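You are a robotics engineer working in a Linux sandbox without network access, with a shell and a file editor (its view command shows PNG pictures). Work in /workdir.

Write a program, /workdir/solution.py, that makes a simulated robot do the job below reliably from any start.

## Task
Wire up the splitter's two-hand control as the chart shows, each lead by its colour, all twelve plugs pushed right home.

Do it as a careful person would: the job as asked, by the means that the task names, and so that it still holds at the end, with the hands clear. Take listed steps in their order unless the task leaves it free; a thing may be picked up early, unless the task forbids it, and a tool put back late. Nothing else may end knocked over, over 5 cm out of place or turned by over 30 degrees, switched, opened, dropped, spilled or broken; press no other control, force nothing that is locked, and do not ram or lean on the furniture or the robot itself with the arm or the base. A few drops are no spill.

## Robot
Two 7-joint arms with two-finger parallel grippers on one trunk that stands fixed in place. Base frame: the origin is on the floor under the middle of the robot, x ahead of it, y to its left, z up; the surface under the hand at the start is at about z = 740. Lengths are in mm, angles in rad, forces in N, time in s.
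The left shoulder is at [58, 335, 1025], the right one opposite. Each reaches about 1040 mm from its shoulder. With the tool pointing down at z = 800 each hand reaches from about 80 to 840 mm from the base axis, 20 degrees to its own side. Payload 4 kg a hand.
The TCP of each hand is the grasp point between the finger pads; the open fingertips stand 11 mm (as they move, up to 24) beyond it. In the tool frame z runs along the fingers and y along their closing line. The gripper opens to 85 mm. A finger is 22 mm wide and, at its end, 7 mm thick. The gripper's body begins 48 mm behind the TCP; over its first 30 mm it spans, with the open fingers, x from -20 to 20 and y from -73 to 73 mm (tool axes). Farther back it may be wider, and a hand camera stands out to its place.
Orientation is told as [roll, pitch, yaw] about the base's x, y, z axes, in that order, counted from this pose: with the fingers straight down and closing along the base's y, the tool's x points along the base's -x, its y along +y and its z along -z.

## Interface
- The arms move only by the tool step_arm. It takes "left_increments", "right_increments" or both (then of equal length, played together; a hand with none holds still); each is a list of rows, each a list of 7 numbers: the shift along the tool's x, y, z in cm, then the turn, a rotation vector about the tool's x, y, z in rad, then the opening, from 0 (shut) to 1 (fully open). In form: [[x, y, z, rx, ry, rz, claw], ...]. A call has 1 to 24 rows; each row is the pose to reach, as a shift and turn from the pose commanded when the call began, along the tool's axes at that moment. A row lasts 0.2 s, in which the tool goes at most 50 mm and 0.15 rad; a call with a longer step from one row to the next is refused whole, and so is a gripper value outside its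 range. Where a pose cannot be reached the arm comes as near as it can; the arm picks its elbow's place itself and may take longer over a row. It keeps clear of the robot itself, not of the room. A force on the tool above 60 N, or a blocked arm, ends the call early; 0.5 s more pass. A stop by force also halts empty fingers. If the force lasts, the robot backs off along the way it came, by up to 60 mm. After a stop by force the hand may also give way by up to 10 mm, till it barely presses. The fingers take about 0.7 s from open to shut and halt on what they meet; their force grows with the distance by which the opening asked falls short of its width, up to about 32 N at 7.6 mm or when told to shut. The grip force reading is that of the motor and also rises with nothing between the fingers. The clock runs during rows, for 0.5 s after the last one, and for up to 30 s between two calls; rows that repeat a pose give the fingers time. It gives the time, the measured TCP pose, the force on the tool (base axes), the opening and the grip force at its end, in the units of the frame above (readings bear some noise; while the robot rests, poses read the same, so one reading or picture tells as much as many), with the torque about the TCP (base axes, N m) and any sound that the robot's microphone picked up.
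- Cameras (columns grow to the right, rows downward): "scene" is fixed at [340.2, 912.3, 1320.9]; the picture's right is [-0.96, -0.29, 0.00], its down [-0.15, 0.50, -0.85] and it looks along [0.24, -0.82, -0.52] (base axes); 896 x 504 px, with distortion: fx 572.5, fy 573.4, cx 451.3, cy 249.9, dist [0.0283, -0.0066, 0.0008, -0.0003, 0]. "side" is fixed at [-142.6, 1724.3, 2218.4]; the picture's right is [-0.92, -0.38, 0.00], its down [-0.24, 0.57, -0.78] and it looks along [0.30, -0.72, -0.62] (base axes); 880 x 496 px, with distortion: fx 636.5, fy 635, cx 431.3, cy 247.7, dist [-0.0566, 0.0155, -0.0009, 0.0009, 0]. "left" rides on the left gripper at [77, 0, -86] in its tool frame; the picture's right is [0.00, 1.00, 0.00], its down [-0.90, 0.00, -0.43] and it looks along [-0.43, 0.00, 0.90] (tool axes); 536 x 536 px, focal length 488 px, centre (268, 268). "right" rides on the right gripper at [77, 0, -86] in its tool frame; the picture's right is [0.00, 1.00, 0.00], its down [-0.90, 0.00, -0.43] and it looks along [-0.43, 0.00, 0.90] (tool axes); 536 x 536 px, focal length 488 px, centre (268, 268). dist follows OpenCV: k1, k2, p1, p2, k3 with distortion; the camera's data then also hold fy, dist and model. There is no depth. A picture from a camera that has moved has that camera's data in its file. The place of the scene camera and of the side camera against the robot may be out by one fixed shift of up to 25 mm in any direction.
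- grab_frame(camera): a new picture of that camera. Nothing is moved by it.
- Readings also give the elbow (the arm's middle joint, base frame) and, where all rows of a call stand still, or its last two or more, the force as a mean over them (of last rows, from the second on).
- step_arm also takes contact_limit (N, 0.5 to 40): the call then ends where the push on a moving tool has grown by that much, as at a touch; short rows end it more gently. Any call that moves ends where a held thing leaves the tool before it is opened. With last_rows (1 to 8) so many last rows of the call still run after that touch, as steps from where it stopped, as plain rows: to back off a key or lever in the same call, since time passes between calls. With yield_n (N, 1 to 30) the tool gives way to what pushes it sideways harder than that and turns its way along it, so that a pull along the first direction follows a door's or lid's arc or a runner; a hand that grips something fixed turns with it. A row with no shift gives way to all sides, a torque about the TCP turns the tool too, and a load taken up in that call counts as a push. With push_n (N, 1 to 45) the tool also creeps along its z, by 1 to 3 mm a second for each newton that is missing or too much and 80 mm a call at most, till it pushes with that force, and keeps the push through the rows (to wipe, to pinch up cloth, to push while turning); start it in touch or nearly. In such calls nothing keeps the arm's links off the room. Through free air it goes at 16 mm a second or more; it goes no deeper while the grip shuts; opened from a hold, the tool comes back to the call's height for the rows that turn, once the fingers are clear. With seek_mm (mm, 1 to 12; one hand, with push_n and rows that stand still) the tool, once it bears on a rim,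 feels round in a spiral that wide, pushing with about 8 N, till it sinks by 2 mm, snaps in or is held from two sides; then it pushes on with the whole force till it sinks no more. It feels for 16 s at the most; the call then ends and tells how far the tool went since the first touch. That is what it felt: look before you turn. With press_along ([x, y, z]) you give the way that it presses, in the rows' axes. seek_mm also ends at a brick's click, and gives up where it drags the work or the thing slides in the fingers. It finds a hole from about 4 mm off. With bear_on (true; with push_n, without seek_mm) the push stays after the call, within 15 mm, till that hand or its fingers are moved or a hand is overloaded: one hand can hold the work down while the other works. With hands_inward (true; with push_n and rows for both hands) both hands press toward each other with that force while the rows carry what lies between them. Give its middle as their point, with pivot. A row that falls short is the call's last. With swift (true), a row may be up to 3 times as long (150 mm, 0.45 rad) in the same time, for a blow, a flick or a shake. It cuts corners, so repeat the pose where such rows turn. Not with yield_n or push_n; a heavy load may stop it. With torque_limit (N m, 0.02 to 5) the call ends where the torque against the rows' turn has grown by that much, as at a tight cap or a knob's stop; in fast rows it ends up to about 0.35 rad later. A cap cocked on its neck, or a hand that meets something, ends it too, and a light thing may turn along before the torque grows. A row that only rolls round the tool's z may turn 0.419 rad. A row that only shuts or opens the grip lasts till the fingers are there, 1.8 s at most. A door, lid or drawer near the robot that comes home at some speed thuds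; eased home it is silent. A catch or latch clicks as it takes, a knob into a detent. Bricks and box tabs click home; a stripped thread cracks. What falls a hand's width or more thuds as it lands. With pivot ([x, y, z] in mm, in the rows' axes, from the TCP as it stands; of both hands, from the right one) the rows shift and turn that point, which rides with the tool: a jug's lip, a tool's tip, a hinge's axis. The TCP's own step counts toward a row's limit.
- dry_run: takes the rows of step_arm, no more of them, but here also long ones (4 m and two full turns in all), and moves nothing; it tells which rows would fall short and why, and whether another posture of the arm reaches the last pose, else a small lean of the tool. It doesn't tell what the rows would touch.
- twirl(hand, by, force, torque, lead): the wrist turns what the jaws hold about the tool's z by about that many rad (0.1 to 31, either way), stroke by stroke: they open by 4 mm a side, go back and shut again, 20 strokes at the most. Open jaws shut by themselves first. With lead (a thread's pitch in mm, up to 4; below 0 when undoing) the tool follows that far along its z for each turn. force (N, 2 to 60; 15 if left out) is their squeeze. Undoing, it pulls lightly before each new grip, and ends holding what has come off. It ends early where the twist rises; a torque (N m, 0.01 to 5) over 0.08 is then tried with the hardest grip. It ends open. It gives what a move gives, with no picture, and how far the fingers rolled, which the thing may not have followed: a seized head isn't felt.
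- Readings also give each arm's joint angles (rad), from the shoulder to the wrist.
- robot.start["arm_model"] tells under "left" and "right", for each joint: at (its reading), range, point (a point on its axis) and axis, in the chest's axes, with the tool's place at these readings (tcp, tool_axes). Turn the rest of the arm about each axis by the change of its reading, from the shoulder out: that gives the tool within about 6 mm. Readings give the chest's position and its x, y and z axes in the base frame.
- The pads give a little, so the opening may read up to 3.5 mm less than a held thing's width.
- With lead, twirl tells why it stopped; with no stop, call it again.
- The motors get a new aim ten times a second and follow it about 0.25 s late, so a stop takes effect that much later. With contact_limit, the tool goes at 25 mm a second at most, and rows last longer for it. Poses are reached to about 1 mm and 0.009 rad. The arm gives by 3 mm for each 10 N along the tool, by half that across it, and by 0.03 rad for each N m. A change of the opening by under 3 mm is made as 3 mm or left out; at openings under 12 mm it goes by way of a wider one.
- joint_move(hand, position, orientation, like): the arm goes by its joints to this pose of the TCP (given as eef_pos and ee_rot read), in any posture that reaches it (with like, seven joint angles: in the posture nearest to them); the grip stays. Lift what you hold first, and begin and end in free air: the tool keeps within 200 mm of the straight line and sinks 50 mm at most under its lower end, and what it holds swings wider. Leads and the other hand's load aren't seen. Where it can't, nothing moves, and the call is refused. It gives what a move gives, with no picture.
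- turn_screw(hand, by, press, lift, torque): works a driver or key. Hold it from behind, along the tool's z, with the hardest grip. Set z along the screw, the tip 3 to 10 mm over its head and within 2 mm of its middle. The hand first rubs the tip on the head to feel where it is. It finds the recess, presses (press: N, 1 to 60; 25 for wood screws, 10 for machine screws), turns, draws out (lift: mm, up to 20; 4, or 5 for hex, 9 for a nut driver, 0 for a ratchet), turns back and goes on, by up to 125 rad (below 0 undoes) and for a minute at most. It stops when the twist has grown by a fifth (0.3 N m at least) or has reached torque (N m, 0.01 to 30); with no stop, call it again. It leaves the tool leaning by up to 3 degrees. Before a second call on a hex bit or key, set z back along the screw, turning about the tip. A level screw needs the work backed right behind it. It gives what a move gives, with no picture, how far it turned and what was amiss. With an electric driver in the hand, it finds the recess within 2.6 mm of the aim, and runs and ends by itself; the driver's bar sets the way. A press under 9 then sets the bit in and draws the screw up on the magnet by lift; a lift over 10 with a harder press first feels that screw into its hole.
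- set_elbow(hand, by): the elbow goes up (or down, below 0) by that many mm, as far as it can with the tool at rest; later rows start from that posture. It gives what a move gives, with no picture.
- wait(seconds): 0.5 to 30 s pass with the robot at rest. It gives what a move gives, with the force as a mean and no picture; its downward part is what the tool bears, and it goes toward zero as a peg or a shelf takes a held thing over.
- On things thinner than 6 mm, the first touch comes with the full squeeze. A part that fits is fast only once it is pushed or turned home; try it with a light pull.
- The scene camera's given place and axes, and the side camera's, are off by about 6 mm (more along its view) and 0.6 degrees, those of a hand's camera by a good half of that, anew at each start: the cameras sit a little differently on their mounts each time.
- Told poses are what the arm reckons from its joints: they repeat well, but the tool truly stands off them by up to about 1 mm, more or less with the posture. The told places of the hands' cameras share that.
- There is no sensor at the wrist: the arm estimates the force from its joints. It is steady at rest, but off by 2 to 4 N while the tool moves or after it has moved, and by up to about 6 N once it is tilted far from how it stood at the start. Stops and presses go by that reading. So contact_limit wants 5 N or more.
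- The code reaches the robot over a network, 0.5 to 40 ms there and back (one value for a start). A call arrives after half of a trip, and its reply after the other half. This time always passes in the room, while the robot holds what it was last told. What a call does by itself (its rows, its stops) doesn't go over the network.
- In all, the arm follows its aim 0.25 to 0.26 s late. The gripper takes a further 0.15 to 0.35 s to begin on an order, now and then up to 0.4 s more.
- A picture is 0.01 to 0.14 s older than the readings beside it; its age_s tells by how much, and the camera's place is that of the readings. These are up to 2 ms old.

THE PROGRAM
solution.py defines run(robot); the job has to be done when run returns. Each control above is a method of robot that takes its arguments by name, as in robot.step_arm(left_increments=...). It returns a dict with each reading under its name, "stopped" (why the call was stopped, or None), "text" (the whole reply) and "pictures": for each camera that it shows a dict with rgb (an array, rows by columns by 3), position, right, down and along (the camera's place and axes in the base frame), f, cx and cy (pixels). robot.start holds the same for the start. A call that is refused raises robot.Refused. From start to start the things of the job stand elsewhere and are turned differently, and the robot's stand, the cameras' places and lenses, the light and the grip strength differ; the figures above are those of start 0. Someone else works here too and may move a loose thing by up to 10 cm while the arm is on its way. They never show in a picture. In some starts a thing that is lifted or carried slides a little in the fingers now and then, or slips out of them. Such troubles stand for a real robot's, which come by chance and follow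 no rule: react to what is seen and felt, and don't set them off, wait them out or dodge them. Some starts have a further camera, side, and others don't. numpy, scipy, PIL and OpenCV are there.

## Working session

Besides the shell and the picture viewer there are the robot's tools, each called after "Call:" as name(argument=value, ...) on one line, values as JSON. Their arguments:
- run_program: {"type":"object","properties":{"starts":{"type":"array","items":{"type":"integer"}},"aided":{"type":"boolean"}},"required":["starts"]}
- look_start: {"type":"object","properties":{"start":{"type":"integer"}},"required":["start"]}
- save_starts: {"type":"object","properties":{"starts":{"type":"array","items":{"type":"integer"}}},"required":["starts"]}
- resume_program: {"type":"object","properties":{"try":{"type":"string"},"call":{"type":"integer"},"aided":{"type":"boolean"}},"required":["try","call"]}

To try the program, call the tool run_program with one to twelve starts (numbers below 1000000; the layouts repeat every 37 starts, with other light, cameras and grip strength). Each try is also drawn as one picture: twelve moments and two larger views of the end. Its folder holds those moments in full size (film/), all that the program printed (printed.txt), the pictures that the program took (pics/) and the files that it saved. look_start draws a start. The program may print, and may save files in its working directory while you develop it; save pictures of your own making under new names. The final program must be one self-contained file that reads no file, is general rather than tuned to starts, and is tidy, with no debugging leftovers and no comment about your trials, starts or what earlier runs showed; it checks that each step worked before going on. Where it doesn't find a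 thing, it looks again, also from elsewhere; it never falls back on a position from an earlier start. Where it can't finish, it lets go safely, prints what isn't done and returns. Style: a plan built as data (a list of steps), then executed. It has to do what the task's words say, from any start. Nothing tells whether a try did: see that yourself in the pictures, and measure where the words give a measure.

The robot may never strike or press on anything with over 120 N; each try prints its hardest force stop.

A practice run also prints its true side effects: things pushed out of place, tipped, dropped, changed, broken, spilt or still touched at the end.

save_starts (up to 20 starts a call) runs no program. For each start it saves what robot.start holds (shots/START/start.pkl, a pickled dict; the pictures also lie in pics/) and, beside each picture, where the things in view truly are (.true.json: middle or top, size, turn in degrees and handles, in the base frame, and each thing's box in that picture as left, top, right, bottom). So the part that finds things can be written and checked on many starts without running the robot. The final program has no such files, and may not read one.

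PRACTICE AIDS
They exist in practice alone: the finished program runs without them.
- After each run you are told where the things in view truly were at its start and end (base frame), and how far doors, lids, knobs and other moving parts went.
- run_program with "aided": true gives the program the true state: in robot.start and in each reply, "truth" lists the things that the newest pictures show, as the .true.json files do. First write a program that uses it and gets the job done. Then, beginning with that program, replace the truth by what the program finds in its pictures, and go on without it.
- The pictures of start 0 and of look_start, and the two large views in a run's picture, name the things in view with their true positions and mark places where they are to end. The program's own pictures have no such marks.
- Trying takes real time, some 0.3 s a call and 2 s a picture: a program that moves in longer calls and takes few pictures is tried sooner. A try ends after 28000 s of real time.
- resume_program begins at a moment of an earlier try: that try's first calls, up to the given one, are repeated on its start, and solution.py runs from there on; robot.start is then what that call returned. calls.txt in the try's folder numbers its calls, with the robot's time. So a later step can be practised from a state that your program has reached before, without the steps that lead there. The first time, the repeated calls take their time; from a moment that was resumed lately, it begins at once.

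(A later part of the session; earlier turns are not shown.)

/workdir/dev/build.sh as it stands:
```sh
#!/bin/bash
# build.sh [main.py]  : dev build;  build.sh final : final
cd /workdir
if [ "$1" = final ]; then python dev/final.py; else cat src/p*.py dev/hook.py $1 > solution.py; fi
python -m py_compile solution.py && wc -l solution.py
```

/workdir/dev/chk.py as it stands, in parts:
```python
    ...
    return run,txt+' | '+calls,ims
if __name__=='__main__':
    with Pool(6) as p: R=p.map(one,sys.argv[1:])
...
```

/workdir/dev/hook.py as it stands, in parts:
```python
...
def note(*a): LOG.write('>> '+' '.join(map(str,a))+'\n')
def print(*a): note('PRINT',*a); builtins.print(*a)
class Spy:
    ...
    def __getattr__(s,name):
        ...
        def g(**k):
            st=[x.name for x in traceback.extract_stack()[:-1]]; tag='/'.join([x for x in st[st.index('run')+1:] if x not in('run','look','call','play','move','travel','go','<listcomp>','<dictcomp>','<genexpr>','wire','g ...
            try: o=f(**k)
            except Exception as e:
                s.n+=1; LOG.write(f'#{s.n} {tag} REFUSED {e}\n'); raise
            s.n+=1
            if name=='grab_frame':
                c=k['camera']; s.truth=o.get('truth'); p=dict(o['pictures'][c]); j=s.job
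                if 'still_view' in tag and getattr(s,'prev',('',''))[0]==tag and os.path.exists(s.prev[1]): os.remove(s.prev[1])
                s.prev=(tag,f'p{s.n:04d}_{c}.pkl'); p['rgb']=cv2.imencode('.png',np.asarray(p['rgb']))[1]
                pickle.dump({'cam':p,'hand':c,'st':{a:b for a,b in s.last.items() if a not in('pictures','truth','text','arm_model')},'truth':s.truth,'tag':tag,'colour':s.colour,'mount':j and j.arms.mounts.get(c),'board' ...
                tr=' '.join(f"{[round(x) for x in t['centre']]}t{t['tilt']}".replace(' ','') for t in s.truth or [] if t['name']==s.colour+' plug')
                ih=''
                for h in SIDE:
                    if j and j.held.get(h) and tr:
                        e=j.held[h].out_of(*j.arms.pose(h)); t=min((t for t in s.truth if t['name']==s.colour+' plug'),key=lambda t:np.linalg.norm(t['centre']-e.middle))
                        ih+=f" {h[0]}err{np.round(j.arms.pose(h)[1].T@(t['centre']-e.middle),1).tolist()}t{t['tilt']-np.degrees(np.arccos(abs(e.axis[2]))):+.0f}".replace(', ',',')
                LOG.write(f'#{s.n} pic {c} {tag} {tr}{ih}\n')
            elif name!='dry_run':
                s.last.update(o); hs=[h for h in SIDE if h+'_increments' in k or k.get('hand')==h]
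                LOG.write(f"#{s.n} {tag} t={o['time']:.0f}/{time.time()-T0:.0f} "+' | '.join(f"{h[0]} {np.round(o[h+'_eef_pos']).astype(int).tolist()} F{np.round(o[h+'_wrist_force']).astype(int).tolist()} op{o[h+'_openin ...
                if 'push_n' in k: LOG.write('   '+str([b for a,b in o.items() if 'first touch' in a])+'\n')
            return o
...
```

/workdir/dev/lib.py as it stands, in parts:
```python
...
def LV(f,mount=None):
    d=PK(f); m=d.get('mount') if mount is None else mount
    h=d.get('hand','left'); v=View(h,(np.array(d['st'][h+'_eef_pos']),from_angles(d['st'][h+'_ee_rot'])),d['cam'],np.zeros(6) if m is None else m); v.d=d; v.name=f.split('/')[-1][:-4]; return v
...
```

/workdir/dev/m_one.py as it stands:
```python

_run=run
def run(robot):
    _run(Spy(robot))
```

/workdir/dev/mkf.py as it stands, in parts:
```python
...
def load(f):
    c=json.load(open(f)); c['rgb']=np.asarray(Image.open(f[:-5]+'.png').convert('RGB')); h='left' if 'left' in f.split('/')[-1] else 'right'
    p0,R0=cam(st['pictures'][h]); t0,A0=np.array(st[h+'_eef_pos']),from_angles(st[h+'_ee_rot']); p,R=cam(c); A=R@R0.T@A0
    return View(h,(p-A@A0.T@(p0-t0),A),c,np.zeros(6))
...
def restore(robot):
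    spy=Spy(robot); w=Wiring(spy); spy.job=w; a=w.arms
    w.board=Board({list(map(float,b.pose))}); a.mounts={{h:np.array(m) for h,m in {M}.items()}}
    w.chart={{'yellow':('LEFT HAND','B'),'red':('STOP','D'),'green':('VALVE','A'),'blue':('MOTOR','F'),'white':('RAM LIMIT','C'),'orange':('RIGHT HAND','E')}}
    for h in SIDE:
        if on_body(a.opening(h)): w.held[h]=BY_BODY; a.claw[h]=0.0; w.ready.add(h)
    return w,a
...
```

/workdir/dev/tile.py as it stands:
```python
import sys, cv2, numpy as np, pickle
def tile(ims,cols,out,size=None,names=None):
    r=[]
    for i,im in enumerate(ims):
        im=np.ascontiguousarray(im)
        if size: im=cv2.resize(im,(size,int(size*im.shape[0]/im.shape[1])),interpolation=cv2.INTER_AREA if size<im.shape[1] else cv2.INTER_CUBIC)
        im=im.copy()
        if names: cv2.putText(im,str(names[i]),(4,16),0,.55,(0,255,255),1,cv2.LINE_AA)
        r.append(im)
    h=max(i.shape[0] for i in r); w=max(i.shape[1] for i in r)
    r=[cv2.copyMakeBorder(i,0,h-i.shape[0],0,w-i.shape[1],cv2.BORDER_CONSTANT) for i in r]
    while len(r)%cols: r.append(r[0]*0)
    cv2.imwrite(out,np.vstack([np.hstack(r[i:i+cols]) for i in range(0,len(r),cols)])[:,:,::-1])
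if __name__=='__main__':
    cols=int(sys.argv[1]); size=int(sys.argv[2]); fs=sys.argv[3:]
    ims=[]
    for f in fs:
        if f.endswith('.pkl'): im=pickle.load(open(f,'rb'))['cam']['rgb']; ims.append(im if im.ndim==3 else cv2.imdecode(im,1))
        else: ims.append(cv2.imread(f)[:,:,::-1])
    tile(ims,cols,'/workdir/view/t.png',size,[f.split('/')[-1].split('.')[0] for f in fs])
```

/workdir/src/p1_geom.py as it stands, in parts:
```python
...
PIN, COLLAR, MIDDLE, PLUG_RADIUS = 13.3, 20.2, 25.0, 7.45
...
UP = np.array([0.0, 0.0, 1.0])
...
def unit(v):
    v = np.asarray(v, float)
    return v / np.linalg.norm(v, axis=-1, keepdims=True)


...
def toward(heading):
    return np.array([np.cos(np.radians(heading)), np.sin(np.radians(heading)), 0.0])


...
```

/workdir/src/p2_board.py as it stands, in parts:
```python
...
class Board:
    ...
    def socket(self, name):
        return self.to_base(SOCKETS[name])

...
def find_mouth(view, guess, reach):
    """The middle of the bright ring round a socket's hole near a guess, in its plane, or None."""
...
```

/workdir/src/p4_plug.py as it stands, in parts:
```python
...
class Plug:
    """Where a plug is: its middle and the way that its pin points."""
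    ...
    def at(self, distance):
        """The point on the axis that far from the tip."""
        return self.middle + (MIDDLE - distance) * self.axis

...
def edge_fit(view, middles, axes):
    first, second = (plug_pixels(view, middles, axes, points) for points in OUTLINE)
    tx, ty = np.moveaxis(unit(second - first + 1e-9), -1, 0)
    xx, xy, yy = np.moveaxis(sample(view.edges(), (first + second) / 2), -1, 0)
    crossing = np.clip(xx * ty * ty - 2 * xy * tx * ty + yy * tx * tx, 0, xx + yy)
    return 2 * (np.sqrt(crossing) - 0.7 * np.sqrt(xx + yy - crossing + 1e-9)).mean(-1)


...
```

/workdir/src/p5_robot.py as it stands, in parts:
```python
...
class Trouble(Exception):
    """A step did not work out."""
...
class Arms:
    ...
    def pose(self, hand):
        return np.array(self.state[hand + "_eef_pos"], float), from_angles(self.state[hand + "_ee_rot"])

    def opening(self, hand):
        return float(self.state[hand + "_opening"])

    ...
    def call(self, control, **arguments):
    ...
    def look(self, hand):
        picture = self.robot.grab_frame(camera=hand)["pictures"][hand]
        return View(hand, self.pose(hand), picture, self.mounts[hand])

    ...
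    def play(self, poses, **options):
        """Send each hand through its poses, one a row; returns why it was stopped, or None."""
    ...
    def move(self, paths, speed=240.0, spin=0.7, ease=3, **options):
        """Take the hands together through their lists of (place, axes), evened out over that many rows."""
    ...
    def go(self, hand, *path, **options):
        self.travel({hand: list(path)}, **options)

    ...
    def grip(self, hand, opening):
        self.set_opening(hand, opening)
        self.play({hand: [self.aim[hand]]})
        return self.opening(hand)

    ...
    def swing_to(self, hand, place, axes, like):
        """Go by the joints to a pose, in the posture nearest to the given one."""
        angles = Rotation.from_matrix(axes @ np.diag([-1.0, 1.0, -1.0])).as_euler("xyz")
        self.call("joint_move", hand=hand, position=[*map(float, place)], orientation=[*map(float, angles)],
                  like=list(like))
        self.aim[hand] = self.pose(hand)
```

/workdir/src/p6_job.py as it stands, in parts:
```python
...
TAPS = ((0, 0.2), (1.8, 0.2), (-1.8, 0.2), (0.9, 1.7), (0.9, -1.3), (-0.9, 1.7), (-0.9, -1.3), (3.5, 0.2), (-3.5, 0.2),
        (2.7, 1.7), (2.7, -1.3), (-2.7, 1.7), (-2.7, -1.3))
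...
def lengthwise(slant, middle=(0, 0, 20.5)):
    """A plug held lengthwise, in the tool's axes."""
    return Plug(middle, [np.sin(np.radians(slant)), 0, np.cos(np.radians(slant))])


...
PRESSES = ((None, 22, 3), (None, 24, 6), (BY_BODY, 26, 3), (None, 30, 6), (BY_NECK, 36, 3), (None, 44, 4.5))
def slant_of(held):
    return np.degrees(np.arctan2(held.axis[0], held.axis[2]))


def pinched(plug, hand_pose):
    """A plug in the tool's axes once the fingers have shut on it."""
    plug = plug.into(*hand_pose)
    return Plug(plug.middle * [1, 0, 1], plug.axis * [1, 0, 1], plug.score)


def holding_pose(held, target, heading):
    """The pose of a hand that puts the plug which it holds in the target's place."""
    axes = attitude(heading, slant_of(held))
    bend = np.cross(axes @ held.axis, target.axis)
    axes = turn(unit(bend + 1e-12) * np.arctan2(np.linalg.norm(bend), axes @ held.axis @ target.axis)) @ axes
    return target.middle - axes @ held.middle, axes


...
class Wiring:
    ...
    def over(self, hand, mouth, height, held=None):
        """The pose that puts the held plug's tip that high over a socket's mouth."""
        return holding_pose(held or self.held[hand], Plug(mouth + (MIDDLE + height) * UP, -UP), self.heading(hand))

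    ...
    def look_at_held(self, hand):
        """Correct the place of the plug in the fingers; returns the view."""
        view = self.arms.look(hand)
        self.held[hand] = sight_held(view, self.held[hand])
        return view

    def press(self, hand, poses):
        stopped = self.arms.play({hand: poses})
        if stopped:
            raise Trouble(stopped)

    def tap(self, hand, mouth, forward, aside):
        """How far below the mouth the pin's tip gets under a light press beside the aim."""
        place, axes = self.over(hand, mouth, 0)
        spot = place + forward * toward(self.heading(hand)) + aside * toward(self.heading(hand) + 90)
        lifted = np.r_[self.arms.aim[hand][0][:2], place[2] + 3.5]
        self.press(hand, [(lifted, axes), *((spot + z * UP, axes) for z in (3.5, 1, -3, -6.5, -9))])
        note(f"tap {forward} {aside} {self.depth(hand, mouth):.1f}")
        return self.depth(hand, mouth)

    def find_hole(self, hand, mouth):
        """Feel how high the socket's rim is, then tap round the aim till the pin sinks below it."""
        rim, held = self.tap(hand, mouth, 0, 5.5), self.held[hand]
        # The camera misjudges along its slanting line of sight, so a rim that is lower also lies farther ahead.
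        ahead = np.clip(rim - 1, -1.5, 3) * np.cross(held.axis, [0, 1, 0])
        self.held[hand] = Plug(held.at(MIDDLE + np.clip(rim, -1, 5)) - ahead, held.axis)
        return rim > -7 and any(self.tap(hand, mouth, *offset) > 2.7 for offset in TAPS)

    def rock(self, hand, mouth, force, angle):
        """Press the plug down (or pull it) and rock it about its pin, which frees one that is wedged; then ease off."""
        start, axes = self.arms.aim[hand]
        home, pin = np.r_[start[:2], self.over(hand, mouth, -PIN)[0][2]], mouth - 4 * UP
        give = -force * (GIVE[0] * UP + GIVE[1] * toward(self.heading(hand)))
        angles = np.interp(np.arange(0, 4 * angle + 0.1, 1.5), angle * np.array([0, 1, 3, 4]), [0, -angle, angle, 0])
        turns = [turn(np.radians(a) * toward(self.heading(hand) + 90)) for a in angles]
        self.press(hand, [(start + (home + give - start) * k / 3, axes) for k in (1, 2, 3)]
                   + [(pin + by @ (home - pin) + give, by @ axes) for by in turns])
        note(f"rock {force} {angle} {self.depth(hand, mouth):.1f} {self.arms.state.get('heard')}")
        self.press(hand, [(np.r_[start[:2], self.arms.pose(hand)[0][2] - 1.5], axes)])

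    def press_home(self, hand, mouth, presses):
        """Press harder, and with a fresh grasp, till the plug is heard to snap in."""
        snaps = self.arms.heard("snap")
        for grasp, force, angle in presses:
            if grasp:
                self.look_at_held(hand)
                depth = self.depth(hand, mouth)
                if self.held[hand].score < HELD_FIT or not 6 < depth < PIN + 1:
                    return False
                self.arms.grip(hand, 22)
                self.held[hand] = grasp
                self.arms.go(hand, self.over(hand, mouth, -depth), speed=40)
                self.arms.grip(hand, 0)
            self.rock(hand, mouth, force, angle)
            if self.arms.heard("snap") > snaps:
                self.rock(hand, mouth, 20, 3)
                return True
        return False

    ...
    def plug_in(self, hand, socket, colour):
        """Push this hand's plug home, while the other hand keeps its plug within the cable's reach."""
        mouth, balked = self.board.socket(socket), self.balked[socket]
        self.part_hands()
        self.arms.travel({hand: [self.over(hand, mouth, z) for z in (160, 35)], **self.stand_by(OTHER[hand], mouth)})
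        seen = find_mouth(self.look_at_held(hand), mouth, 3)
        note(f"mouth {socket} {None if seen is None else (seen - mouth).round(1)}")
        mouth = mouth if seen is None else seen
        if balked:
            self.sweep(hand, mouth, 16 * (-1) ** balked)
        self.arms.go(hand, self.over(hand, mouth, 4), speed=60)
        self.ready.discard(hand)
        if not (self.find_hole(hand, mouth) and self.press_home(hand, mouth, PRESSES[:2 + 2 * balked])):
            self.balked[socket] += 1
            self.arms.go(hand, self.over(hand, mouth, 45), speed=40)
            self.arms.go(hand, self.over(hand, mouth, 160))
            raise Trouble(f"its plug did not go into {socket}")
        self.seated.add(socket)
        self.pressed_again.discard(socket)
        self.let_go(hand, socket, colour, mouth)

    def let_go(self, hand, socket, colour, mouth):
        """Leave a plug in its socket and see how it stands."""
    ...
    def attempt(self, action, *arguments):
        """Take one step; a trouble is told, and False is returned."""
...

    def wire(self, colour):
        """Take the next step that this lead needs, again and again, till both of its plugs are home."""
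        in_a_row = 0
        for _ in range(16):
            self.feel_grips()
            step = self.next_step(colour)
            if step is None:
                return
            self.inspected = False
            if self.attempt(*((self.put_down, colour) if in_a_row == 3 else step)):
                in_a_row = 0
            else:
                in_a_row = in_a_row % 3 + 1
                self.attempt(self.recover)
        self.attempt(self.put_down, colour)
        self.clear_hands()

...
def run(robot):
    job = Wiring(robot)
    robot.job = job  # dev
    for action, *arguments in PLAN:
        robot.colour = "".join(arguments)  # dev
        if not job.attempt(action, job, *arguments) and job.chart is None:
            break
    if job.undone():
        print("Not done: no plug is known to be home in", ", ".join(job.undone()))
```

Call:
resume_program(try="038_start3004", call=507, aided=true)

```text
start 3004: the program ran to its end; ended at 945 s after 15 calls; force stops 0; side effects: hc yellow a is still touched; hc yellow b is still touched; picture: runs/043_start3004/film.png
truly, at the start (base frame, mm): green lead middle [684.0, 520.0, 743.0]; green plug middle [561.0, 466.0, 747.0], turned -59.0 degrees; green plug middle [605.0, 423.0, 747.0], turned -53.0 degrees; yellow lead middle [704.0, -293.0, 743.0]; yellow plug middle [578.0, -316.0, 747.0], turned -72.0 degrees; yellow plug middle [589.0, -348.0, 747.0], turned -72.0 degrees; white lead middle [560.0, 367.0, 743.0]; white plug middle [435.0, 391.0, 747.0], turned -93.0 degrees; white plug middle [433.0, 357.0, 747.0], turned -93.0 degrees; red lead middle [623.0, -173.0, 743.0]; red plug middle [494.0, -165.0, 747.0], turned -81.0 degrees; red plug middle [499.0, -198.0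, 747.0], turned -81.0 degrees; orange lead middle [587.0, 513.0, 744.0]; orange plug middle [463.0, 546.0, 747.0], turned -95.0 degrees; orange plug middle [459.0, 511.0, 747.0], turned -99.0 degrees; blue lead middle [607.0, -267.0, 743.0]
truly, at the end (base frame, mm): green lead middle [604.0, 188.0, 811.0]; green plug middle [699.0, 205.0, 812.0], turned -1.0 degrees; green plug middle [582.0, 139.0, 796.0], turned -84.0 degrees; yellow lead middle [672.0, 303.0, 888.0]; yellow plug middle [581.0, 375.0, 933.0], turned -170.0 degrees; yellow plug middle [699.0, 163.0, 812.0], turned -12.0 degrees; white lead middle [625.0, 57.0, 819.0]; white plug middle [582.0, -17.0, 796.0], turned -2.0 degrees; white plug middle [699.0, 121.0, 812.0], turned -86.0 degrees; red lead middle [696.0, 187.0, 821.0]; red plug middle [582.0, 217.0, 796.0], turned -160.0 degrees; red plug middle [699.0, 79.0, 812.0], turned -23.0 degrees; orange lead middle [578.0, 459.0, 745.0]; orange plug middle [465.0, 512.0, 747.0], turned 62.0 degrees; orange plug middle [456.0, 485.0, 748.0], turned 83.0 degrees; blue lead middle [618.0, 48.0, 825.0]
```

```bash
cd /workdir; cut -c1-220 runs/043_start3004/log.txt; grep -n "def press\b" -A5 src/p6_job.py; grep -n "def swing_to" -A8 src/p5_robot.py
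```

```text
>> start [ 0.37  1.27 -1.26  0.84 -1.66 -1.19 -0.8 ] [-1.15  1.36 -1.89  1.84 -1.83 -1.19 -0.07] [572.5 382.5 949.5] [436.0, -192.8, 1154.9] [215.0, 710.1, 1119.0]
>> held [ 1.49385892  0.         21.29488407] 28.017636181897256
#1 pic right look_at_held [581,375,932]t1 [700,161,862]t0 lerr[1.1,-0.3,0.3]t+1 rerr[-1.1,-0.3,-0.6]t+0
>> held [-1.    0.5  -0.05] 1.07
>> mouth [697.97920065 162.38855528 800.99908129] [698.72920065 162.13855528 800.99908129] [ 1.0241156   0.5        20.41208103]
#2  t=928/1964 r [690,158,848] F[1,1,3] op14.7 j[0.4,1.3,-1.2,0.9,-1.6,-1.1,-0.8] e1141  
#3 pic right  [581,375,933]t1 [698,162,830]t0 lerr[1.0,-0.5,0.1]t+1 rerr[-0.1,-0.6,-0.2]t-0
#4 tap/press t=930/1969 r [687,164,843] F[-1,-2,10] op14.7 j[0.4,1.3,-1.2,0.9,-1.6,-1.1,-0.9] e1138  
>> tap 0 5.5 1.8
#5 tap/press t=932/1974 r [691,159,840] F[0,-2,8] op14.7 j[0.4,1.3,-1.2,0.9,-1.6,-1.1,-0.8] e1137  
>> tap 0 0.2 3.1
#6 rock/press t=934/1987 r [691,159,833] F[-2,-2,18] op14.7 j[0.4,1.3,-1.2,0.9,-1.6,-1.1,-0.9] e1136  
>> rock 22 3 9.2 None
#7 rock/press t=935/1990 r [691,159,833] F[2,0,2] op14.7 j[0.4,1.3,-1.2,0.9,-1.6,-1.1,-0.9] e1135  
#8 pic right press_home/t [581,375,933]t1 [699,163,815]t1 lerr[1.0,-0.5,0.1]t+1 rerr[-0.1,-0.3,1.5]t+1
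#9 rock/press t=940/2012 r [691,159,830] F[3,-3,16] op14.7 j[0.4,1.3,-1.2,0.9,-1.6,-1.1,-0.9] e1133  snap
>> rock 24 6 12.9 snap
#10 rock/press t=941/2014 r [691,159,830] F[4,-1,4] op14.7 j[0.4,1.3,-1.2,0.9,-1.6,-1.1,-0.9] e1132  
#11 pic right press_home/t [581,375,933]t1 [699,163,812]t0 lerr[1.0,-0.5,0.1]t+1 rerr[-0.3,-0.5,1.4]t-0
#12 rock/press t=944/2025 r [691,159,830] F[2,-2,13] op14.7 j[0.4,1.3,-1.2,0.9,-1.6,-1.1,-0.9] e1133  
>> rock 20 3 13.2 None
#13 rock/press t=944/2027 r [691,160,830] F[5,-1,4] op14.7 j[0.4,1.3,-1.2,0.9,-1.6,-1.1,-0.9] e1133  
#14 pic right press_home/t [581,375,933]t1 [699,163,812]t0 lerr[1.0,-0.5,0.1]t+1 rerr[-0.3,-0.6,1.2]t-0
>> True True
#15 pic right  [581,375,933]t1 [699,163,812]t0 lerr[1.0,-0.5,0.1]t+1 rerr[-0.3,-0.6,1.2]t-0
327:    def press(self, hand, poses):
328-        stopped = self.arms.play({hand: poses})
329-        if stopped:
330-            raise Trouble(stopped)
331-
332-    def tap(self, hand, mouth, forward, aside):
136:    def swing_to(self, hand, place, axes, like):
137-        """Go by the joints to a pose, in the posture nearest to the given one."""
138-        angles = Rotation.from_matrix(axes @ np.diag([-1.0, 1.0, -1.0])).as_euler("xyz")
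139-        self.call("joint_move", hand=hand, position=[*map(float, place)], orientation=[*map(float, angles)],
140-                  like=list(like))
141-        self.aim[hand] = self.pose(hand)
142-
```

```bash
cd /workdir; cp -r src /tmp/src_v1; python - <<'E'
def edit(p,pairs):
    s=open(p).read()
    for a,b in pairs:
        assert s.count(a)==1,(s.count(a),a)
        s=s.replace(a,b)
    open(p,'w').write(s)
edit('src/p5_robot.py',[('''    def swing_to(self, hand, place, axes, like):
        """Go by the joints to a pose, in the posture nearest to the given one."""
        angles = Rotation.from_matrix(axes @ np.diag([-1.0, 1.0, -1.0])).as_euler("xyz")
        self.call("joint_move", hand=hand, position=[*map(float, place)], orientation=[*map(float, angles)],
                  like=list(like))
        self.aim[hand] = self.pose(hand)
''','''    def swing_to(self, hand, place, axes, like, tries=4):
        """Go by the joints to a pose, in the posture nearest to the given one; ask again if no way is found."""
        angles = Rotation.from_matrix(axes @ np.diag([-1.0, 1.0, -1.0])).as_euler("xyz")
        try:
            self.call("joint_move", hand=hand, position=[*map(float, place)], orientation=[*map(float, angles)],
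                      like=list(like))
        except Trouble:
            if tries == 1:
                raise
            self.swing_to(hand, place, axes, like, tries - 1)
        self.aim[hand] = self.pose(hand)
''')])
edit('src/p6_job.py',[
('''    def press(self, hand, poses):
        stopped = self.arms.play({hand: poses})
        if stopped:
            raise Trouble(stopped)

''',''),
('''        self.press(hand, [(lifted, axes), *((spot + z * UP, axes) for z in (3.5, 1, -3, -6.5, -9))])
''','''        self.arms.play({hand: [(lifted, axes), *((spot + z * UP, axes) for z in (3.5, 1, -3, -6.5, -9))]})
'''),
('''        return rim > -7 and any(self.tap(hand, mouth, *offset) > 2.7 for offset in TAPS)
''','''        for forward, aside in TAPS if rim > -7 else ():
            if self.tap(hand, mouth, forward, aside) > 2.7:
                if abs(forward) > 2:
                    self.straighten(hand, mouth, forward)
                return True
        return False

    def straighten(self, hand, mouth, forward):
        """A pin that meets its hole that far off the aim is partly askew in the fingers: tip the hand to suit."""
        held, depth = self.held[hand], self.depth(hand, mouth)
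        ahead = np.cross([0, 1, 0], held.axis)
        axis = unit(held.axis - 0.5 * forward / MIDDLE * ahead)
        self.held[hand] = Plug(held.at(0) - forward * ahead - MIDDLE * axis, axis)
        self.arms.move({hand: [self.over(hand, mouth, -depth - 1)]}, speed=20, spin=0.1)
'''),
('''        self.press(hand, [(start + (home + give - start) * k / 3, axes) for k in (1, 2, 3)]
                   + [(pin + by @ (home - pin) + give, by @ axes) for by in turns])
''','''        self.arms.play({hand: [(start + (home + give - start) * k / 3, axes) for k in (1, 2, 3)]
                        + [(pin + by @ (home - pin) + give, by @ axes) for by in turns]})
'''),
('''        self.press(hand, [(np.r_[start[:2], self.arms.pose(hand)[0][2] - 1.5], axes)])
''','''        self.arms.play({hand: [(np.r_[start[:2], self.arms.pose(hand)[0][2] - 1.5], axes)]})
'''),
('''                self.arms.go(hand, self.over(hand, mouth, -depth), speed=40)
                self.arms.grip(hand, 0)
            self.rock(hand, mouth, force, angle)
''','''                self.arms.move({hand: [self.over(hand, mouth, -depth)]}, speed=40)
                self.arms.grip(hand, 0)
            if self.arms.opening(hand) < 2:
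                return False
            self.rock(hand, mouth, force, angle)
'''),
('''        if not (self.find_hole(hand, mouth) and self.press_home(hand, mouth, PRESSES[:2 + 2 * balked])):
            self.balked[socket] += 1
            self.arms.go(hand, self.over(hand, mouth, 45), speed=40)
            self.arms.go(hand, self.over(hand, mouth, 160))
            raise Trouble(f"its plug did not go into {socket}")
        self.seated.add(socket)
        self.pressed_again.discard(socket)
        self.let_go(hand, socket, colour, mouth)
''','''        home = self.find_hole(hand, mouth) and self.press_home(hand, mouth, PRESSES[:2 + 2 * balked])
        if not home:
            self.balked[socket] += 1
            self.arms.move({hand: [self.over(hand, mouth, 45)]}, speed=40)
            if self.arms.opening(hand) > 2 and self.depth(hand, mouth) < 0:
                self.arms.go(hand, self.over(hand, mouth, 160))
                raise Trouble(f"its plug did not go into {socket}")
        # A plug that did not come back with the hand is taken to be stuck in the socket, and is pressed again.
        self.seated.add(socket)
        self.pressed_again.discard(socket)
        self.let_go(hand, socket, colour, mouth)
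        if not home:
            self.doubtful.add(socket)
'''),
('''    def wire(self, colour):
''','''    def insist(self, action, *arguments):
        """Try a step of the plan up to three times; True once it has worked."""
        for _ in range(3):
            if self.attempt(action, self, *arguments):
                return True
            self.attempt(self.recover)
        return False

    def wire(self, colour):
'''),
('''        if not job.attempt(action, job, *arguments) and job.chart is None:
''','''        if not job.insist(action, *arguments) and job.chart is None:
'''),
])
E
grep -n "self.press(" src/p6_job.py; sed -i "s/'g','wrap','attempt'/'g','wrap','attempt','insist'/" dev/hook.py; dev/build.sh dev/m_one.py; python - <<'E'
import sys; sys.path.insert(0,'/workdir/dev')
exec(''.join(open(f).read() for f in sorted(__import__('glob').glob('/workdir/src/p*.py'))))
h=lengthwise(34); p,R=holding_pose(h,Plug([0,0,25],-UP),-25)
print('ahead in base', R@np.cross([0,1,0],h.axis), 'toward',toward(-25), 'rim-ahead',R@np.cross(h.axis,[0,1,0]))
E
```

```text
1376 solution.py
ahead in base [-9.06307787e-01  4.22618262e-01 -4.98560358e-17] toward [ 0.90630779 -0.42261826  0.        ] rim-ahead [ 9.06307787e-01 -4.22618262e-01  4.98560358e-17]
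```

```bash
cd /workdir; python - <<'E'
p='src/p6_job.py'; s=open(p).read()
s=s.replace("self.straighten(hand, mouth, forward)","self.straighten(hand, mouth, forward, aside)").replace("def straighten(self, hand, mouth, forward):","def straighten(self, hand, mouth, forward, aside):")
s=s.replace("ahead = np.cross([0, 1, 0], held.axis)","ahead = np.cross(held.axis, [0, 1, 0])").replace("held.at(0) - forward * ahead - MIDDLE * axis","held.at(0) - forward * ahead - [0, aside, 0] - MIDDLE * axis")
open(p,'w').write(s)
E
cat > /tmp/b1.py <<'E'
def run(robot):
    w,a=restore(robot); hand,socket='left','LEFT HAND'; mouth=w.board.socket(socket); a.robot.colour='yellow'
    w.held[hand]=pinched(Plug(mouth+(MIDDLE+35)*UP,-UP),a.pose(hand)); note('held',w.held[hand].middle,slant_of(w.held[hand]))
    seen=find_mouth(w.look_at_held(hand),mouth,3); note('mouth',seen,mouth,w.held[hand].middle); mouth=mouth if seen is None else seen
    a.go(hand,w.over(hand,mouth,4),speed=60)
    rock=w.rock
    def t(*x):
        r=rock(*x); a.look(hand); return r
    w.rock=t
    note(w.find_hole(hand,mouth)); a.look(hand); note(w.press_home(hand,mouth,PRESSES[:2])); w.let_go(hand,socket,'yellow',mouth)
E
python dev/mkf.py 038_start2062 /tmp/b1.py | head -1; cat dev/m_drop.py
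```

```text
1390 solution.py

_run=run; _W=Wiring
DROPS={('white','hold_up',1),('red','look_at_held',1),('green','hold_up',2),('blue','look_at_held',2),('orange','hold_up',1)}
class Wiring(_W):
    count={}
    def due(s,what):
        k=(s.arms.robot.colour,what); s.count[k]=s.count.get(k,0)+1; return (*k,s.count[k]) in DROPS
    def drop(s,hand):
        note('BAD injected drop',hand); s.arms.grip(hand,30); s.arms.wait(1); s.arms.grip(hand,0); raise Trouble('dropped')
    def hold_up(s,holder):
        _W.hold_up(s,holder)
        if s.due('hold_up'): s.drop(holder)
    def look_at_held(s,hand):
        v=_W.look_at_held(s,hand)
        if s.due('look_at_held'):
            if s.held[OTHER[hand]]:
                o=OTHER[hand]; note('BAD injected drop',o); s.arms.grip(o,30); s.arms.wait(1); s.arms.grip(o,0)
            else: s.drop(hand)
        return v
def run(robot):
    _run(Spy(robot))Exception ignored on flushing sys.stdout:
BrokenPipeError: [Errno 32] Broken pipe
```

Call:
resume_program(try="038_start2062", call=476, aided=true)

```text
start 2062: the program ran to its end; ended at 888 s after 26 calls; force stops 0; side effects: none; picture: runs/044_start2062/film.png
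truly, at the start (base frame, mm): green lead middle [576.0, 448.0, 743.0]; green plug middle [449.0, 464.0, 747.0], turned -90.0 degrees; green plug middle [449.0, 430.0, 747.0], turned -90.0 degrees; yellow lead middle [669.0, -401.0, 743.0]; yellow plug middle [561.0, -333.0, 747.0], turned -114.0 degrees; yellow plug middle [547.0, -364.0, 747.0], turned -114.0 degrees; white lead middle [514.0, 361.0, 743.0]; white plug middle [392.0, 390.0, 747.0], turned -103.0 degrees; white plug middle [385.0, 357.0, 747.0], turned -103.0 degrees; red lead middle [506.0, -225.0, 743.0]; red plug middle [387.0, -179.0, 747.0], turned -101.0 degrees; red plug middle [380.0, -213.0, 747.0], turned -107.0 degrees; orange lead middle [622.0, 576.0, 743.0]; orange plug middle [499.0, 606.0, 747.0], turned -96.0 degrees; orange plug middle [495.0, 572.0, 747.0], turned -96.0 degrees; blue lead middle [599.0, -208.0, 745.0]
truly, at the end (base frame, mm): green lead middle [555.0, 191.0, 811.0]; green plug middle [649.0, 205.0, 812.0], turned -2.0 degrees; green plug middle [532.0, 139.0, 796.0], turned -74.0 degrees; yellow lead middle [594.0, 288.0, 810.0]; yellow plug middle [486.0, 353.0, 755.0], turned -154.0 degrees; yellow plug middle [649.0, 163.0, 812.0], turned -2.0 degrees; white lead middle [573.0, 45.0, 815.0]; white plug middle [532.0, -17.0, 796.0], turned -24.0 degrees; white plug middle [649.0, 120.0, 812.0], turned -38.0 degrees; red lead middle [643.0, 190.0, 820.0]; red plug middle [532.0, 217.0, 796.0], turned -158.0 degrees; red plug middle [649.0, 79.0, 812.0], turned -11.0 degrees; orange lead middle [622.0, 576.0, 743.0]; orange plug middle [499.0, 606.0, 747.0], turned -96.0 degrees; orange plug middle [495.0, 572.0, 747.0], turned -96.0 degrees; blue lead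 middle [605.0, -6.0, 802.0]
```

```bash
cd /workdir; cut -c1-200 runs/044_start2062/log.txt
```

```text
>> held [-1.08982028 -0.         21.88566663] 33.68997124204512
#1 pic left look_at_held [531,296,841]t10 [649,163,812]t0 lerr[3.2,0.3,1.5]t+10
>> held [ 2.5 -0.5  0.1] 0.98
>> mouth [532.94581451 294.21800581 783.99420505] [532.44581451 294.71800581 783.99420505] [ 0.29692672 -0.5        23.9657947 ]
#2  t=848/11 l [522,300,833] F[0,0,-1] op14.4 j[-1.0,1.1,-1.4,2.3,-1.2,-0.8,-1.1] e1219  
#3 find_hole/tap t=850/16 l [524,305,828] F[-4,1,17] op14.4 j[-1.0,1.1,-1.4,2.3,-1.2,-0.8,-1.1] e1210  
>> tap 0 5.5 0.9
#4 find_hole/tap t=852/21 l [522,301,828] F[-1,2,16] op14.4 j[-1.0,1.1,-1.4,2.3,-1.2,-0.8,-1.1] e1209  
>> tap 0 0.2 0.3
#5 find_hole/tap t=853/27 l [524,300,827] F[-2,1,16] op14.4 j[-0.9,1.1,-1.4,2.3,-1.2,-0.8,-1.2] e1211  
>> tap 1.8 0.2 1.0
#6 find_hole/tap t=855/32 l [520,301,827] F[-3,2,17] op14.4 j[-1.0,1.1,-1.4,2.3,-1.2,-0.8,-1.2] e1211  
>> tap -1.8 0.2 1.1
#7 find_hole/tap t=857/37 l [524,302,827] F[-3,2,18] op14.4 j[-1.0,1.1,-1.4,2.3,-1.2,-0.8,-1.1] e1211  
>> tap 0.9 1.7 1.3
#8 find_hole/tap t=858/41 l [522,299,827] F[-4,2,18] op14.4 j[-0.9,1.1,-1.4,2.3,-1.2,-0.8,-1.2] e1210  
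>> tap 0.9 -1.3 1.3
#9 find_hole/tap t=860/47 l [522,302,826] F[-3,2,16] op14.4 j[-1.0,1.1,-1.3,2.3,-1.2,-0.8,-1.2] e1214  
>> tap -0.9 1.7 1.7
#10 find_hole/tap t=862/51 l [520,300,826] F[-2,2,15] op14.4 j[-1.0,1.1,-1.4,2.3,-1.2,-0.8,-1.2] e1213  
>> tap -0.9 -1.3 1.8
#11 find_hole/tap t=864/56 l [526,299,826] F[-2,1,15] op14.4 j[-0.9,1.1,-1.3,2.3,-1.2,-0.8,-1.2] e1212  
>> tap 3.5 0.2 2.1
#12 find_hole/tap t=865/62 l [518,303,821] F[-2,2,4] op14.4 j[-1.0,1.1,-1.3,2.3,-1.2,-0.8,-1.2] e1209  
>> tap -3.5 0.2 7.3
#13 find_hole/straighten t=867/66 l [520,301,821] F[-2,1,0] op14.4 j[-0.9,1.1,-1.3,2.2,-1.3,-0.8,-1.1] e1228  
>> True
#14 pic left  [528,298,801]t29 [649,163,812]t0 lerr[4.0,1.1,-2.5]t+29
#15 t/rock t=870/76 l [523,300,814] F[1,-1,18] op14.4 j[-0.9,1.1,-1.3,2.2,-1.3,-0.8,-1.1] e1221  
>> rock 22 3 14.7 None
#16 t/rock t=871/78 l [522,300,814] F[0,-1,2] op14.4 j[-0.9,1.1,-1.3,2.2,-1.3,-0.8,-1.1] e1225  
#17 pic left press_home/t [530,296,797]t48 [649,163,812]t0 lerr[2.7,0.7,-4.8]t+48
#18 t/rock t=875/92 l [522,300,813] F[0,0,20] op14.4 j[-0.9,1.1,-1.3,2.2,-1.3,-0.7,-1.1] e1228  
>> rock 24 6 16.2 None
#19 t/rock t=876/94 l [522,300,813] F[-1,1,6] op14.4 j[-0.9,1.1,-1.3,2.2,-1.3,-0.7,-1.1] e1232  
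#20 pic left press_home/t [530,297,797]t53 [649,163,812]t0 lerr[1.7,1.1,-5.9]t+53
>> False
#21 release/grip t=878/98 l [521,301,813] F[-2,0,1] op28.5 j[-0.9,1.1,-1.3,2.2,-1.3,-0.7,-1.1] e1233  
#22 let_go t=879/104 l [494,313,864] F[0,0,-1] op28.5 j[-1.0,0.9,-1.4,2.3,-1.5,-0.7,-0.9] e1283  
#23 pic left let_go [496,318,838]t13 [649,163,812]t0
>> standing LEFT HAND [0.67 4.75]
#24 rise/feel t=884/135 l [494,313,982] F[0,1,-3] op28.5 j[-1.2,0.8,-1.7,2.1,-2.0,-0.9,-0.6] e1318  
#25 rise/feel t=886/147 l [494,314,1020] F[0,0,-1] op28.5 j[-1.2,0.8,-1.8,2.0,-2.1,-1.0,-0.5] e1322  
#26 let_go t=888/154 l [490,501,1020] F[0,0,-2] op28.5 j[-1.4,1.0,-1.8,1.7,-2.2,-1.4,0.0] e1259  thud
```

```bash
cd /workdir; cat > dev/t42.py <<'E'
import re,glob,collections,numpy as np
R=[]
for d in sorted(glob.glob('runs/03[67]_*')+glob.glob('runs/02[24]_*')):
    L=open(d+'/log.txt').read().split('\n'); cur=None; held=None; pic=''
    for l in L:
        if 'pic' in l and 'look_at_held' in l: pic=l
        if l.startswith('>> held'): held=[float(x) for x in re.findall(r'-?\d+\.?\d*',l)]
        if l.startswith('>> mouth'): cur=dict(run=d[5:],s=l.split()[2],held=held,taps=[],rocks=0,pic=pic); R.append(cur)
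        if l.startswith('>> tap') and cur: cur['taps'].append([float(x) for x in l.split()[2:]])
        if l.startswith('>> rock') and cur: cur['rocks']+=1
        if l.startswith('>> standing') or 'PRINT' in l: cur=None
R=[r for r in R if r['held'] and len(r['held'])==4 and r['taps']]
by=collections.defaultdict(list)
for r in R: by[round(r['held'][2],2)].append(r)
for k in sorted(by):
    g=by[k]; print(k,len(g),'first-tap',sum(len(r['taps'])==2 for r in g),'one-rock',sum(r['rocks']==2 for r in g),'rim',np.round(np.mean([r['taps'][0][2] for r in g]),1),[ (r['taps'][-1][0],len(r['taps'])-1) for r in g if len(r['taps'])>2])
print(len(R))
E
python dev/t42.py; grep -h "look_at_held" runs/02[24]_*/log.txt | grep -o "[lr]err\[[^ ]*t[+-][0-9]*" | sed 's/.*t//' | sort -n | uniq -c | tr '\n' ' '
```

```text
-0.2 2 first-tap 0 one-rock 1 rim -2.2 [(-2.7, 13), (-0.9, 6)]
-0.15 3 first-tap 1 one-rock 3 rim 2.7 [(1.5, 2), (0.9, 4)]
-0.1 130 first-tap 102 one-rock 126 rim 1.7 [(3.0, 4), (-1.5, 3), (3.0, 4), (-1.5, 3), (-1.5, 3), (4.5, 10), (1.5, 2), (-3.0, 5), (-1.5, 3), (1.5, 2), (-1.5, 3), (-1.5, 3), (-1.5, 3), (1.8, 2), (-1.8, 3), (1.8, 2), (-1.8, 3), (-0.9, 7), (0.9, 4), (-0.9, 7), (-2.7, 13), (0.9, 4), (-0.9, 7), (-1.8, 3), (0.9, 4), (-1.8, 3), (-1.8, 3), (-1.8, 3)]
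-0.05 312 first-tap 258 one-rock 299 rim 1.9 [(1.5, 2), (1.5, 2), (3.0, 4), (1.5, 2), (1.5, 2), (1.5, 2), (3.0, 4), (-1.5, 3), (-1.5, 3), (1.5, 2), (3.0, 4), (1.5, 2), (1.5, 2), (-4.5, 11), (1.5, 2), (3.0, 4), (3.0, 4), (3.0, 4), (-1.5, 3), (0.7, 6), (-1.5, 3), (1.5, 2), (3.0, 4), (1.5, 2), (1.5, 2), (1.5, 2), (3.0, 4), (-1.5, 3), (1.5, 2), (1.5, 2), (1.5, 2), (3.0, 4), (1.5, 2), (-4.5, 11), (1.5, 2), (0.9, 5), (1.8, 2), (1.8, 2), (0.9, 5), (-1.8, 3), (0.9, 5), (1.8, 2), (-2.7, 13), (-0.9, 6), (-1.8, 3), (-1.8, 3), (0.9, 4), (1.8, 2), (0.9, 5), (1.8, 2), (0.9, 5), (-3.5, 9), (0.9, 5), (-1.8, 3)]
-0.0 55 first-tap 32 one-rock 50 rim 1.8 [(1.5, 2), (3.0, 4), (1.5, 2), (1.5, 2), (-1.5, 3), (3.0, 4), (-4.5, 11), (1.5, 2), (1.5, 2), (-1.5, 3), (1.5, 2), (1.5, 2), (1.8, 2), (1.8, 2), (1.8, 2), (1.8, 2), (-2.7, 13), (0.9, 5), (1.8, 2), (1.8, 2), (1.8, 2), (3.5, 8), (1.8, 2)]
0.05 7 first-tap 5 one-rock 6 rim 1.7 [(-1.8, 3), (-2.7, 13)]
0.1 1 first-tap 0 one-rock 0 rim 1.3 [(-0.9, 7)]
510
      2 -3       9 -2      26 -1      21 +0     106 +1      18 +2       8 +3       5 +4       1 +43       1 +5       1 +6       1 +7      81 -0 
```

```bash
cd /workdir; cat > dev/t43.py <<'E'
from lib import *
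import re
from multiprocessing import Pool
def est(view,guess,pivot,prior,centre):
    grid = np.array(list(product(np.arange(-8, 8.1, 0.5), np.arange(-2, 2.1, 0.5), np.arange(-0.36, 0.25, 0.02))))
    along, across, tilt = grid.T[..., None]
    ways = np.cos(tilt) * guess.axis + np.sin(tilt) * np.cross([0, 1, 0], guess.axis)
    middles = guess.middle * [1, 0, 1] + along * guess.axis + across * [0, 1, 0] + pivot*(ways-guess.axis)
    place, axes = view.hand_pose
    scores = edge_fit(view, place + middles @ axes.T, ways @ axes.T)
    s=scores - 0.01 * (along[:,0] / 4) ** 2 - prior*((tilt[:,0]-centre) / 0.1) ** 2
    w=np.exp((s-s.max())/0.01); w/=w.sum()
    return np.r_[w@grid,scores[s.argmax()]]
def one(d):
    R=[];cur=None
    for l in open(d+'/log.txt'):
        if ' pic ' in l and 'look_at_held' in l: n=int(l.split()[0][1:]); pic=l
        if l.startswith('>> held'): held=[float(x) for x in re.findall(r'-?\d+\.?\d*',l)]
        if l.startswith('>> mouth'): cur=dict(run=d[5:],s=l.split()[2],held=held,taps=[],rocks=0,n=n,pic=pic); R.append(cur)
        if l.startswith('>> tap') and cur: cur['taps'].append([float(x) for x in l.split()[2:]])
        if l.startswith('>> rock') and cur: cur['rocks']+=1
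        if l.startswith('>> standing') or 'PRINT' in l: cur=None
    for r in R:
        v=LV(glob.glob(f"{d}/p{r['n']:04d}_*.pkl")[0]); g=Plug(*v.d['held'][v.hand]); r['hand']=v.hand
        r['e']=[est(v,g,pv,0.005,-0.05) for pv in (0,9)]
    return R
if __name__=='__main__':
    with Pool(6) as p: R=sum(p.map(one,sorted(glob.glob('runs/03[67]_*'))+['runs/044_start2062']),[])
    pickle.dump(R,open('dev/tilts.pkl','wb'))
E
timeout 570 python dev/t43.py; cat > dev/t44.py <<'E'
import pickle,numpy as np
R=[r for r in pickle.load(open('dev/tilts.pkl','rb')) if r['taps']]
np.set_printoptions(precision=3,suppress=True,linewidth=200)
for k in (0,1):
    t=np.array([r['e'][k][2] for r in R]); sc=np.array([r['e'][k][3] for r in R]); print('pivot',k,'median',np.median(t),'mad',1.48*np.median(abs(t-np.median(t))),[ (h,np.median([r['e'][k][2] for r in R if r['hand']==h]).round(3)) for h in('left','right')])
    f=np.array([r['taps'][-1][0] for r in R]); n=np.array([len(r['taps'])-1 for r in R]); rim=np.array([r['taps'][0][2] for r in R])
    e=np.percentile(t,[0,3,10,25,50,75,90,97,100])
    for a,b in zip(e,e[1:]):
        m=(t>=a)&(t<=b); print(f'  {a:.3f}..{b:.3f} n={m.sum()} first={np.mean(n[m]==1):.2f} fwd={f[m&(n<12)].mean():.2f} rim={np.median(rim[m]):.1f} rocks>2={np.mean([R[i]["rocks"]!=2 for i in np.flatnonzero(m)]):.2f}')
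t=np.array([r['e'][1][2] for r in R])
for i in np.argsort(t)[list(range(8))+list(range(-10,0))]:
    r=R[i]; print(r['run'],r['s'],r['e'][1],r['held'],'rim',r['taps'][0][2],len(r['taps'])-1,r['taps'][-1],r['rocks'])
E
python dev/t44.py
```

```text
pivot 0 median -0.06115449891247991 mad 0.025828456813378888 [('left', np.float64(-0.058)), ('right', np.float64(-0.068))]
  -0.208..-0.117 n=9 first=0.56 fwd=-0.39 rim=0.9 rocks>2=0.33
  -0.117..-0.097 n=21 first=0.67 fwd=-0.26 rim=1.6 rocks>2=0.05
  -0.097..-0.080 n=44 first=0.80 fwd=0.00 rim=2.2 rocks>2=0.09
  -0.080..-0.061 n=73 first=0.90 fwd=0.03 rim=1.9 rocks>2=0.03
  -0.061..-0.046 n=73 first=0.90 fwd=0.01 rim=1.8 rocks>2=0.04
  -0.046..-0.026 n=44 first=0.84 fwd=0.14 rim=2.2 rocks>2=0.02
  -0.026..-0.000 n=21 first=0.67 fwd=0.43 rim=1.6 rocks>2=0.14
  -0.000..0.113 n=9 first=0.33 fwd=0.11 rim=2.2 rocks>2=0.11
pivot 1 median -0.057143060969547924 mad 0.026814915763081704 [('left', np.float64(-0.055)), ('right', np.float64(-0.061))]
  -0.338..-0.119 n=9 first=0.44 fwd=-0.30 rim=1.1 rocks>2=0.33
  -0.119..-0.096 n=21 first=0.76 fwd=-0.30 rim=1.5 rocks>2=0.14
  -0.096..-0.077 n=44 first=0.84 fwd=-0.10 rim=1.9 rocks>2=0.05
  -0.077..-0.057 n=73 first=0.86 fwd=-0.01 rim=2.0 rocks>2=0.03
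  -0.057..-0.041 n=73 first=0.89 fwd=0.16 rim=1.8 rocks>2=0.04
  -0.041..-0.020 n=44 first=0.91 fwd=0.02 rim=2.2 rocks>2=0.00
  -0.020..-0.000 n=21 first=0.71 fwd=0.34 rim=2.0 rocks>2=0.10
  -0.000..0.119 n=9 first=0.22 fwd=0.31 rim=2.0 rocks>2=0.22
036_start2033 RAM [-4.729 -0.008 -0.338  0.667] [0.5, 0.0, -0.05, 0.55] rim 1.6 13 [-2.7, -1.3, 0.7] 0
036_start2033 MOTOR [-5.608 -0.067 -0.204  0.617] [-6.5, 0.0, -0.2, 0.59] rim -4.7 6 [-0.9, 1.7, 2.9] 2
036_start2033 A [-2.779 -0.035 -0.192  0.584] [0.5, 0.0, -0.05, 0.53] rim 3.3 6 [-0.9, 1.7, 5.4] 2
036_start2033 RAM [-2.925  0.139 -0.187  0.52 ] [-9.0, 0.5, -0.1, 0.55] rim -0.5 13 [-2.7, -1.3, -0.4] 0
036_start2024 RIGHT [ 0.925 -0.002 -0.128  0.935] [0.0, -0.5, -0.1, 0.89] rim 1.1 1 [0.0, 0.2, 6.2] 2
036_start2003 C [ 0.901  0.5   -0.128  0.737] [0.0, 0.5, -0.1, 0.71] rim 0.9 1 [0.0, 0.2, 6.1] 2
037_start2053 F [ 0.997 -0.5   -0.122  0.968] [0.5, -0.5, -0.1, 0.93] rim 0.6 1 [0.0, 0.2, 3.7] 2
036_start2018 D [ 1.429 -0.    -0.121  1.07 ] [1.0, 0.0, -0.15, 1.05] rim 2.9 1 [0.0, 0.2, 5.5] 2
036_start2033 VALVE [ 1.499 -1.5   -0.001  0.935] [1.5, -1.5, -0.0, 0.94] rim 2.4 5 [0.9, -1.3, 4.0] 2
037_start2052 D [ 1.    -0.5    0.     0.991] [1.0, -0.5, -0.0, 0.99] rim 2.0 1 [0.0, 0.2, 3.8] 3
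037_start2047 STOP [ 1.507 -0.     0.002  1.004] [1.5, 0.0, 0.05, 1.01] rim 2.2 1 [0.0, 0.2, 5.6] 2
036_start2033 E [ 1.482 -1.502  0.002  0.885] [1.5, -1.5, -0.0, 0.88] rim 3.5 2 [1.8, 0.2, 6.1] 2
037_start2059 STOP [ 1.541 -0.5    0.007  0.954] [1.5, -0.5, -0.0, 0.95] rim 0.8 2 [1.8, 0.2, 5.6] 2
036_start2033 MOTOR [ 1.238 -0.693  0.01   0.58 ] [1.5, -0.5, -0.0, 0.58] rim 2.9 2 [1.8, 0.2, 3.4] 2
036_start2003 MOTOR [ 0.829 -1.5    0.022  0.928] [1.0, -1.5, 0.05, 0.95] rim 2.0 3 [-1.8, 0.2, 5.4] 2
037_start2065 MOTOR [-0.091  0.5    0.028  0.901] [0.0, 0.5, -0.0, 0.89] rim 1.3 2 [1.8, 0.2, 5.5] 2
036_start2003 A [ 3.462 -1.5    0.044  1.028] [3.5, -1.5, -0.05, 1.02] rim 3.2 5 [0.9, -1.3, 3.3] 3
044_start2062 [532.94581451 [ 2.25  -0.5    0.119  0.997] [2.5, -0.5, 0.1, 0.98] rim 0.9 9 [-3.5, 0.2, 7.3] 2
```

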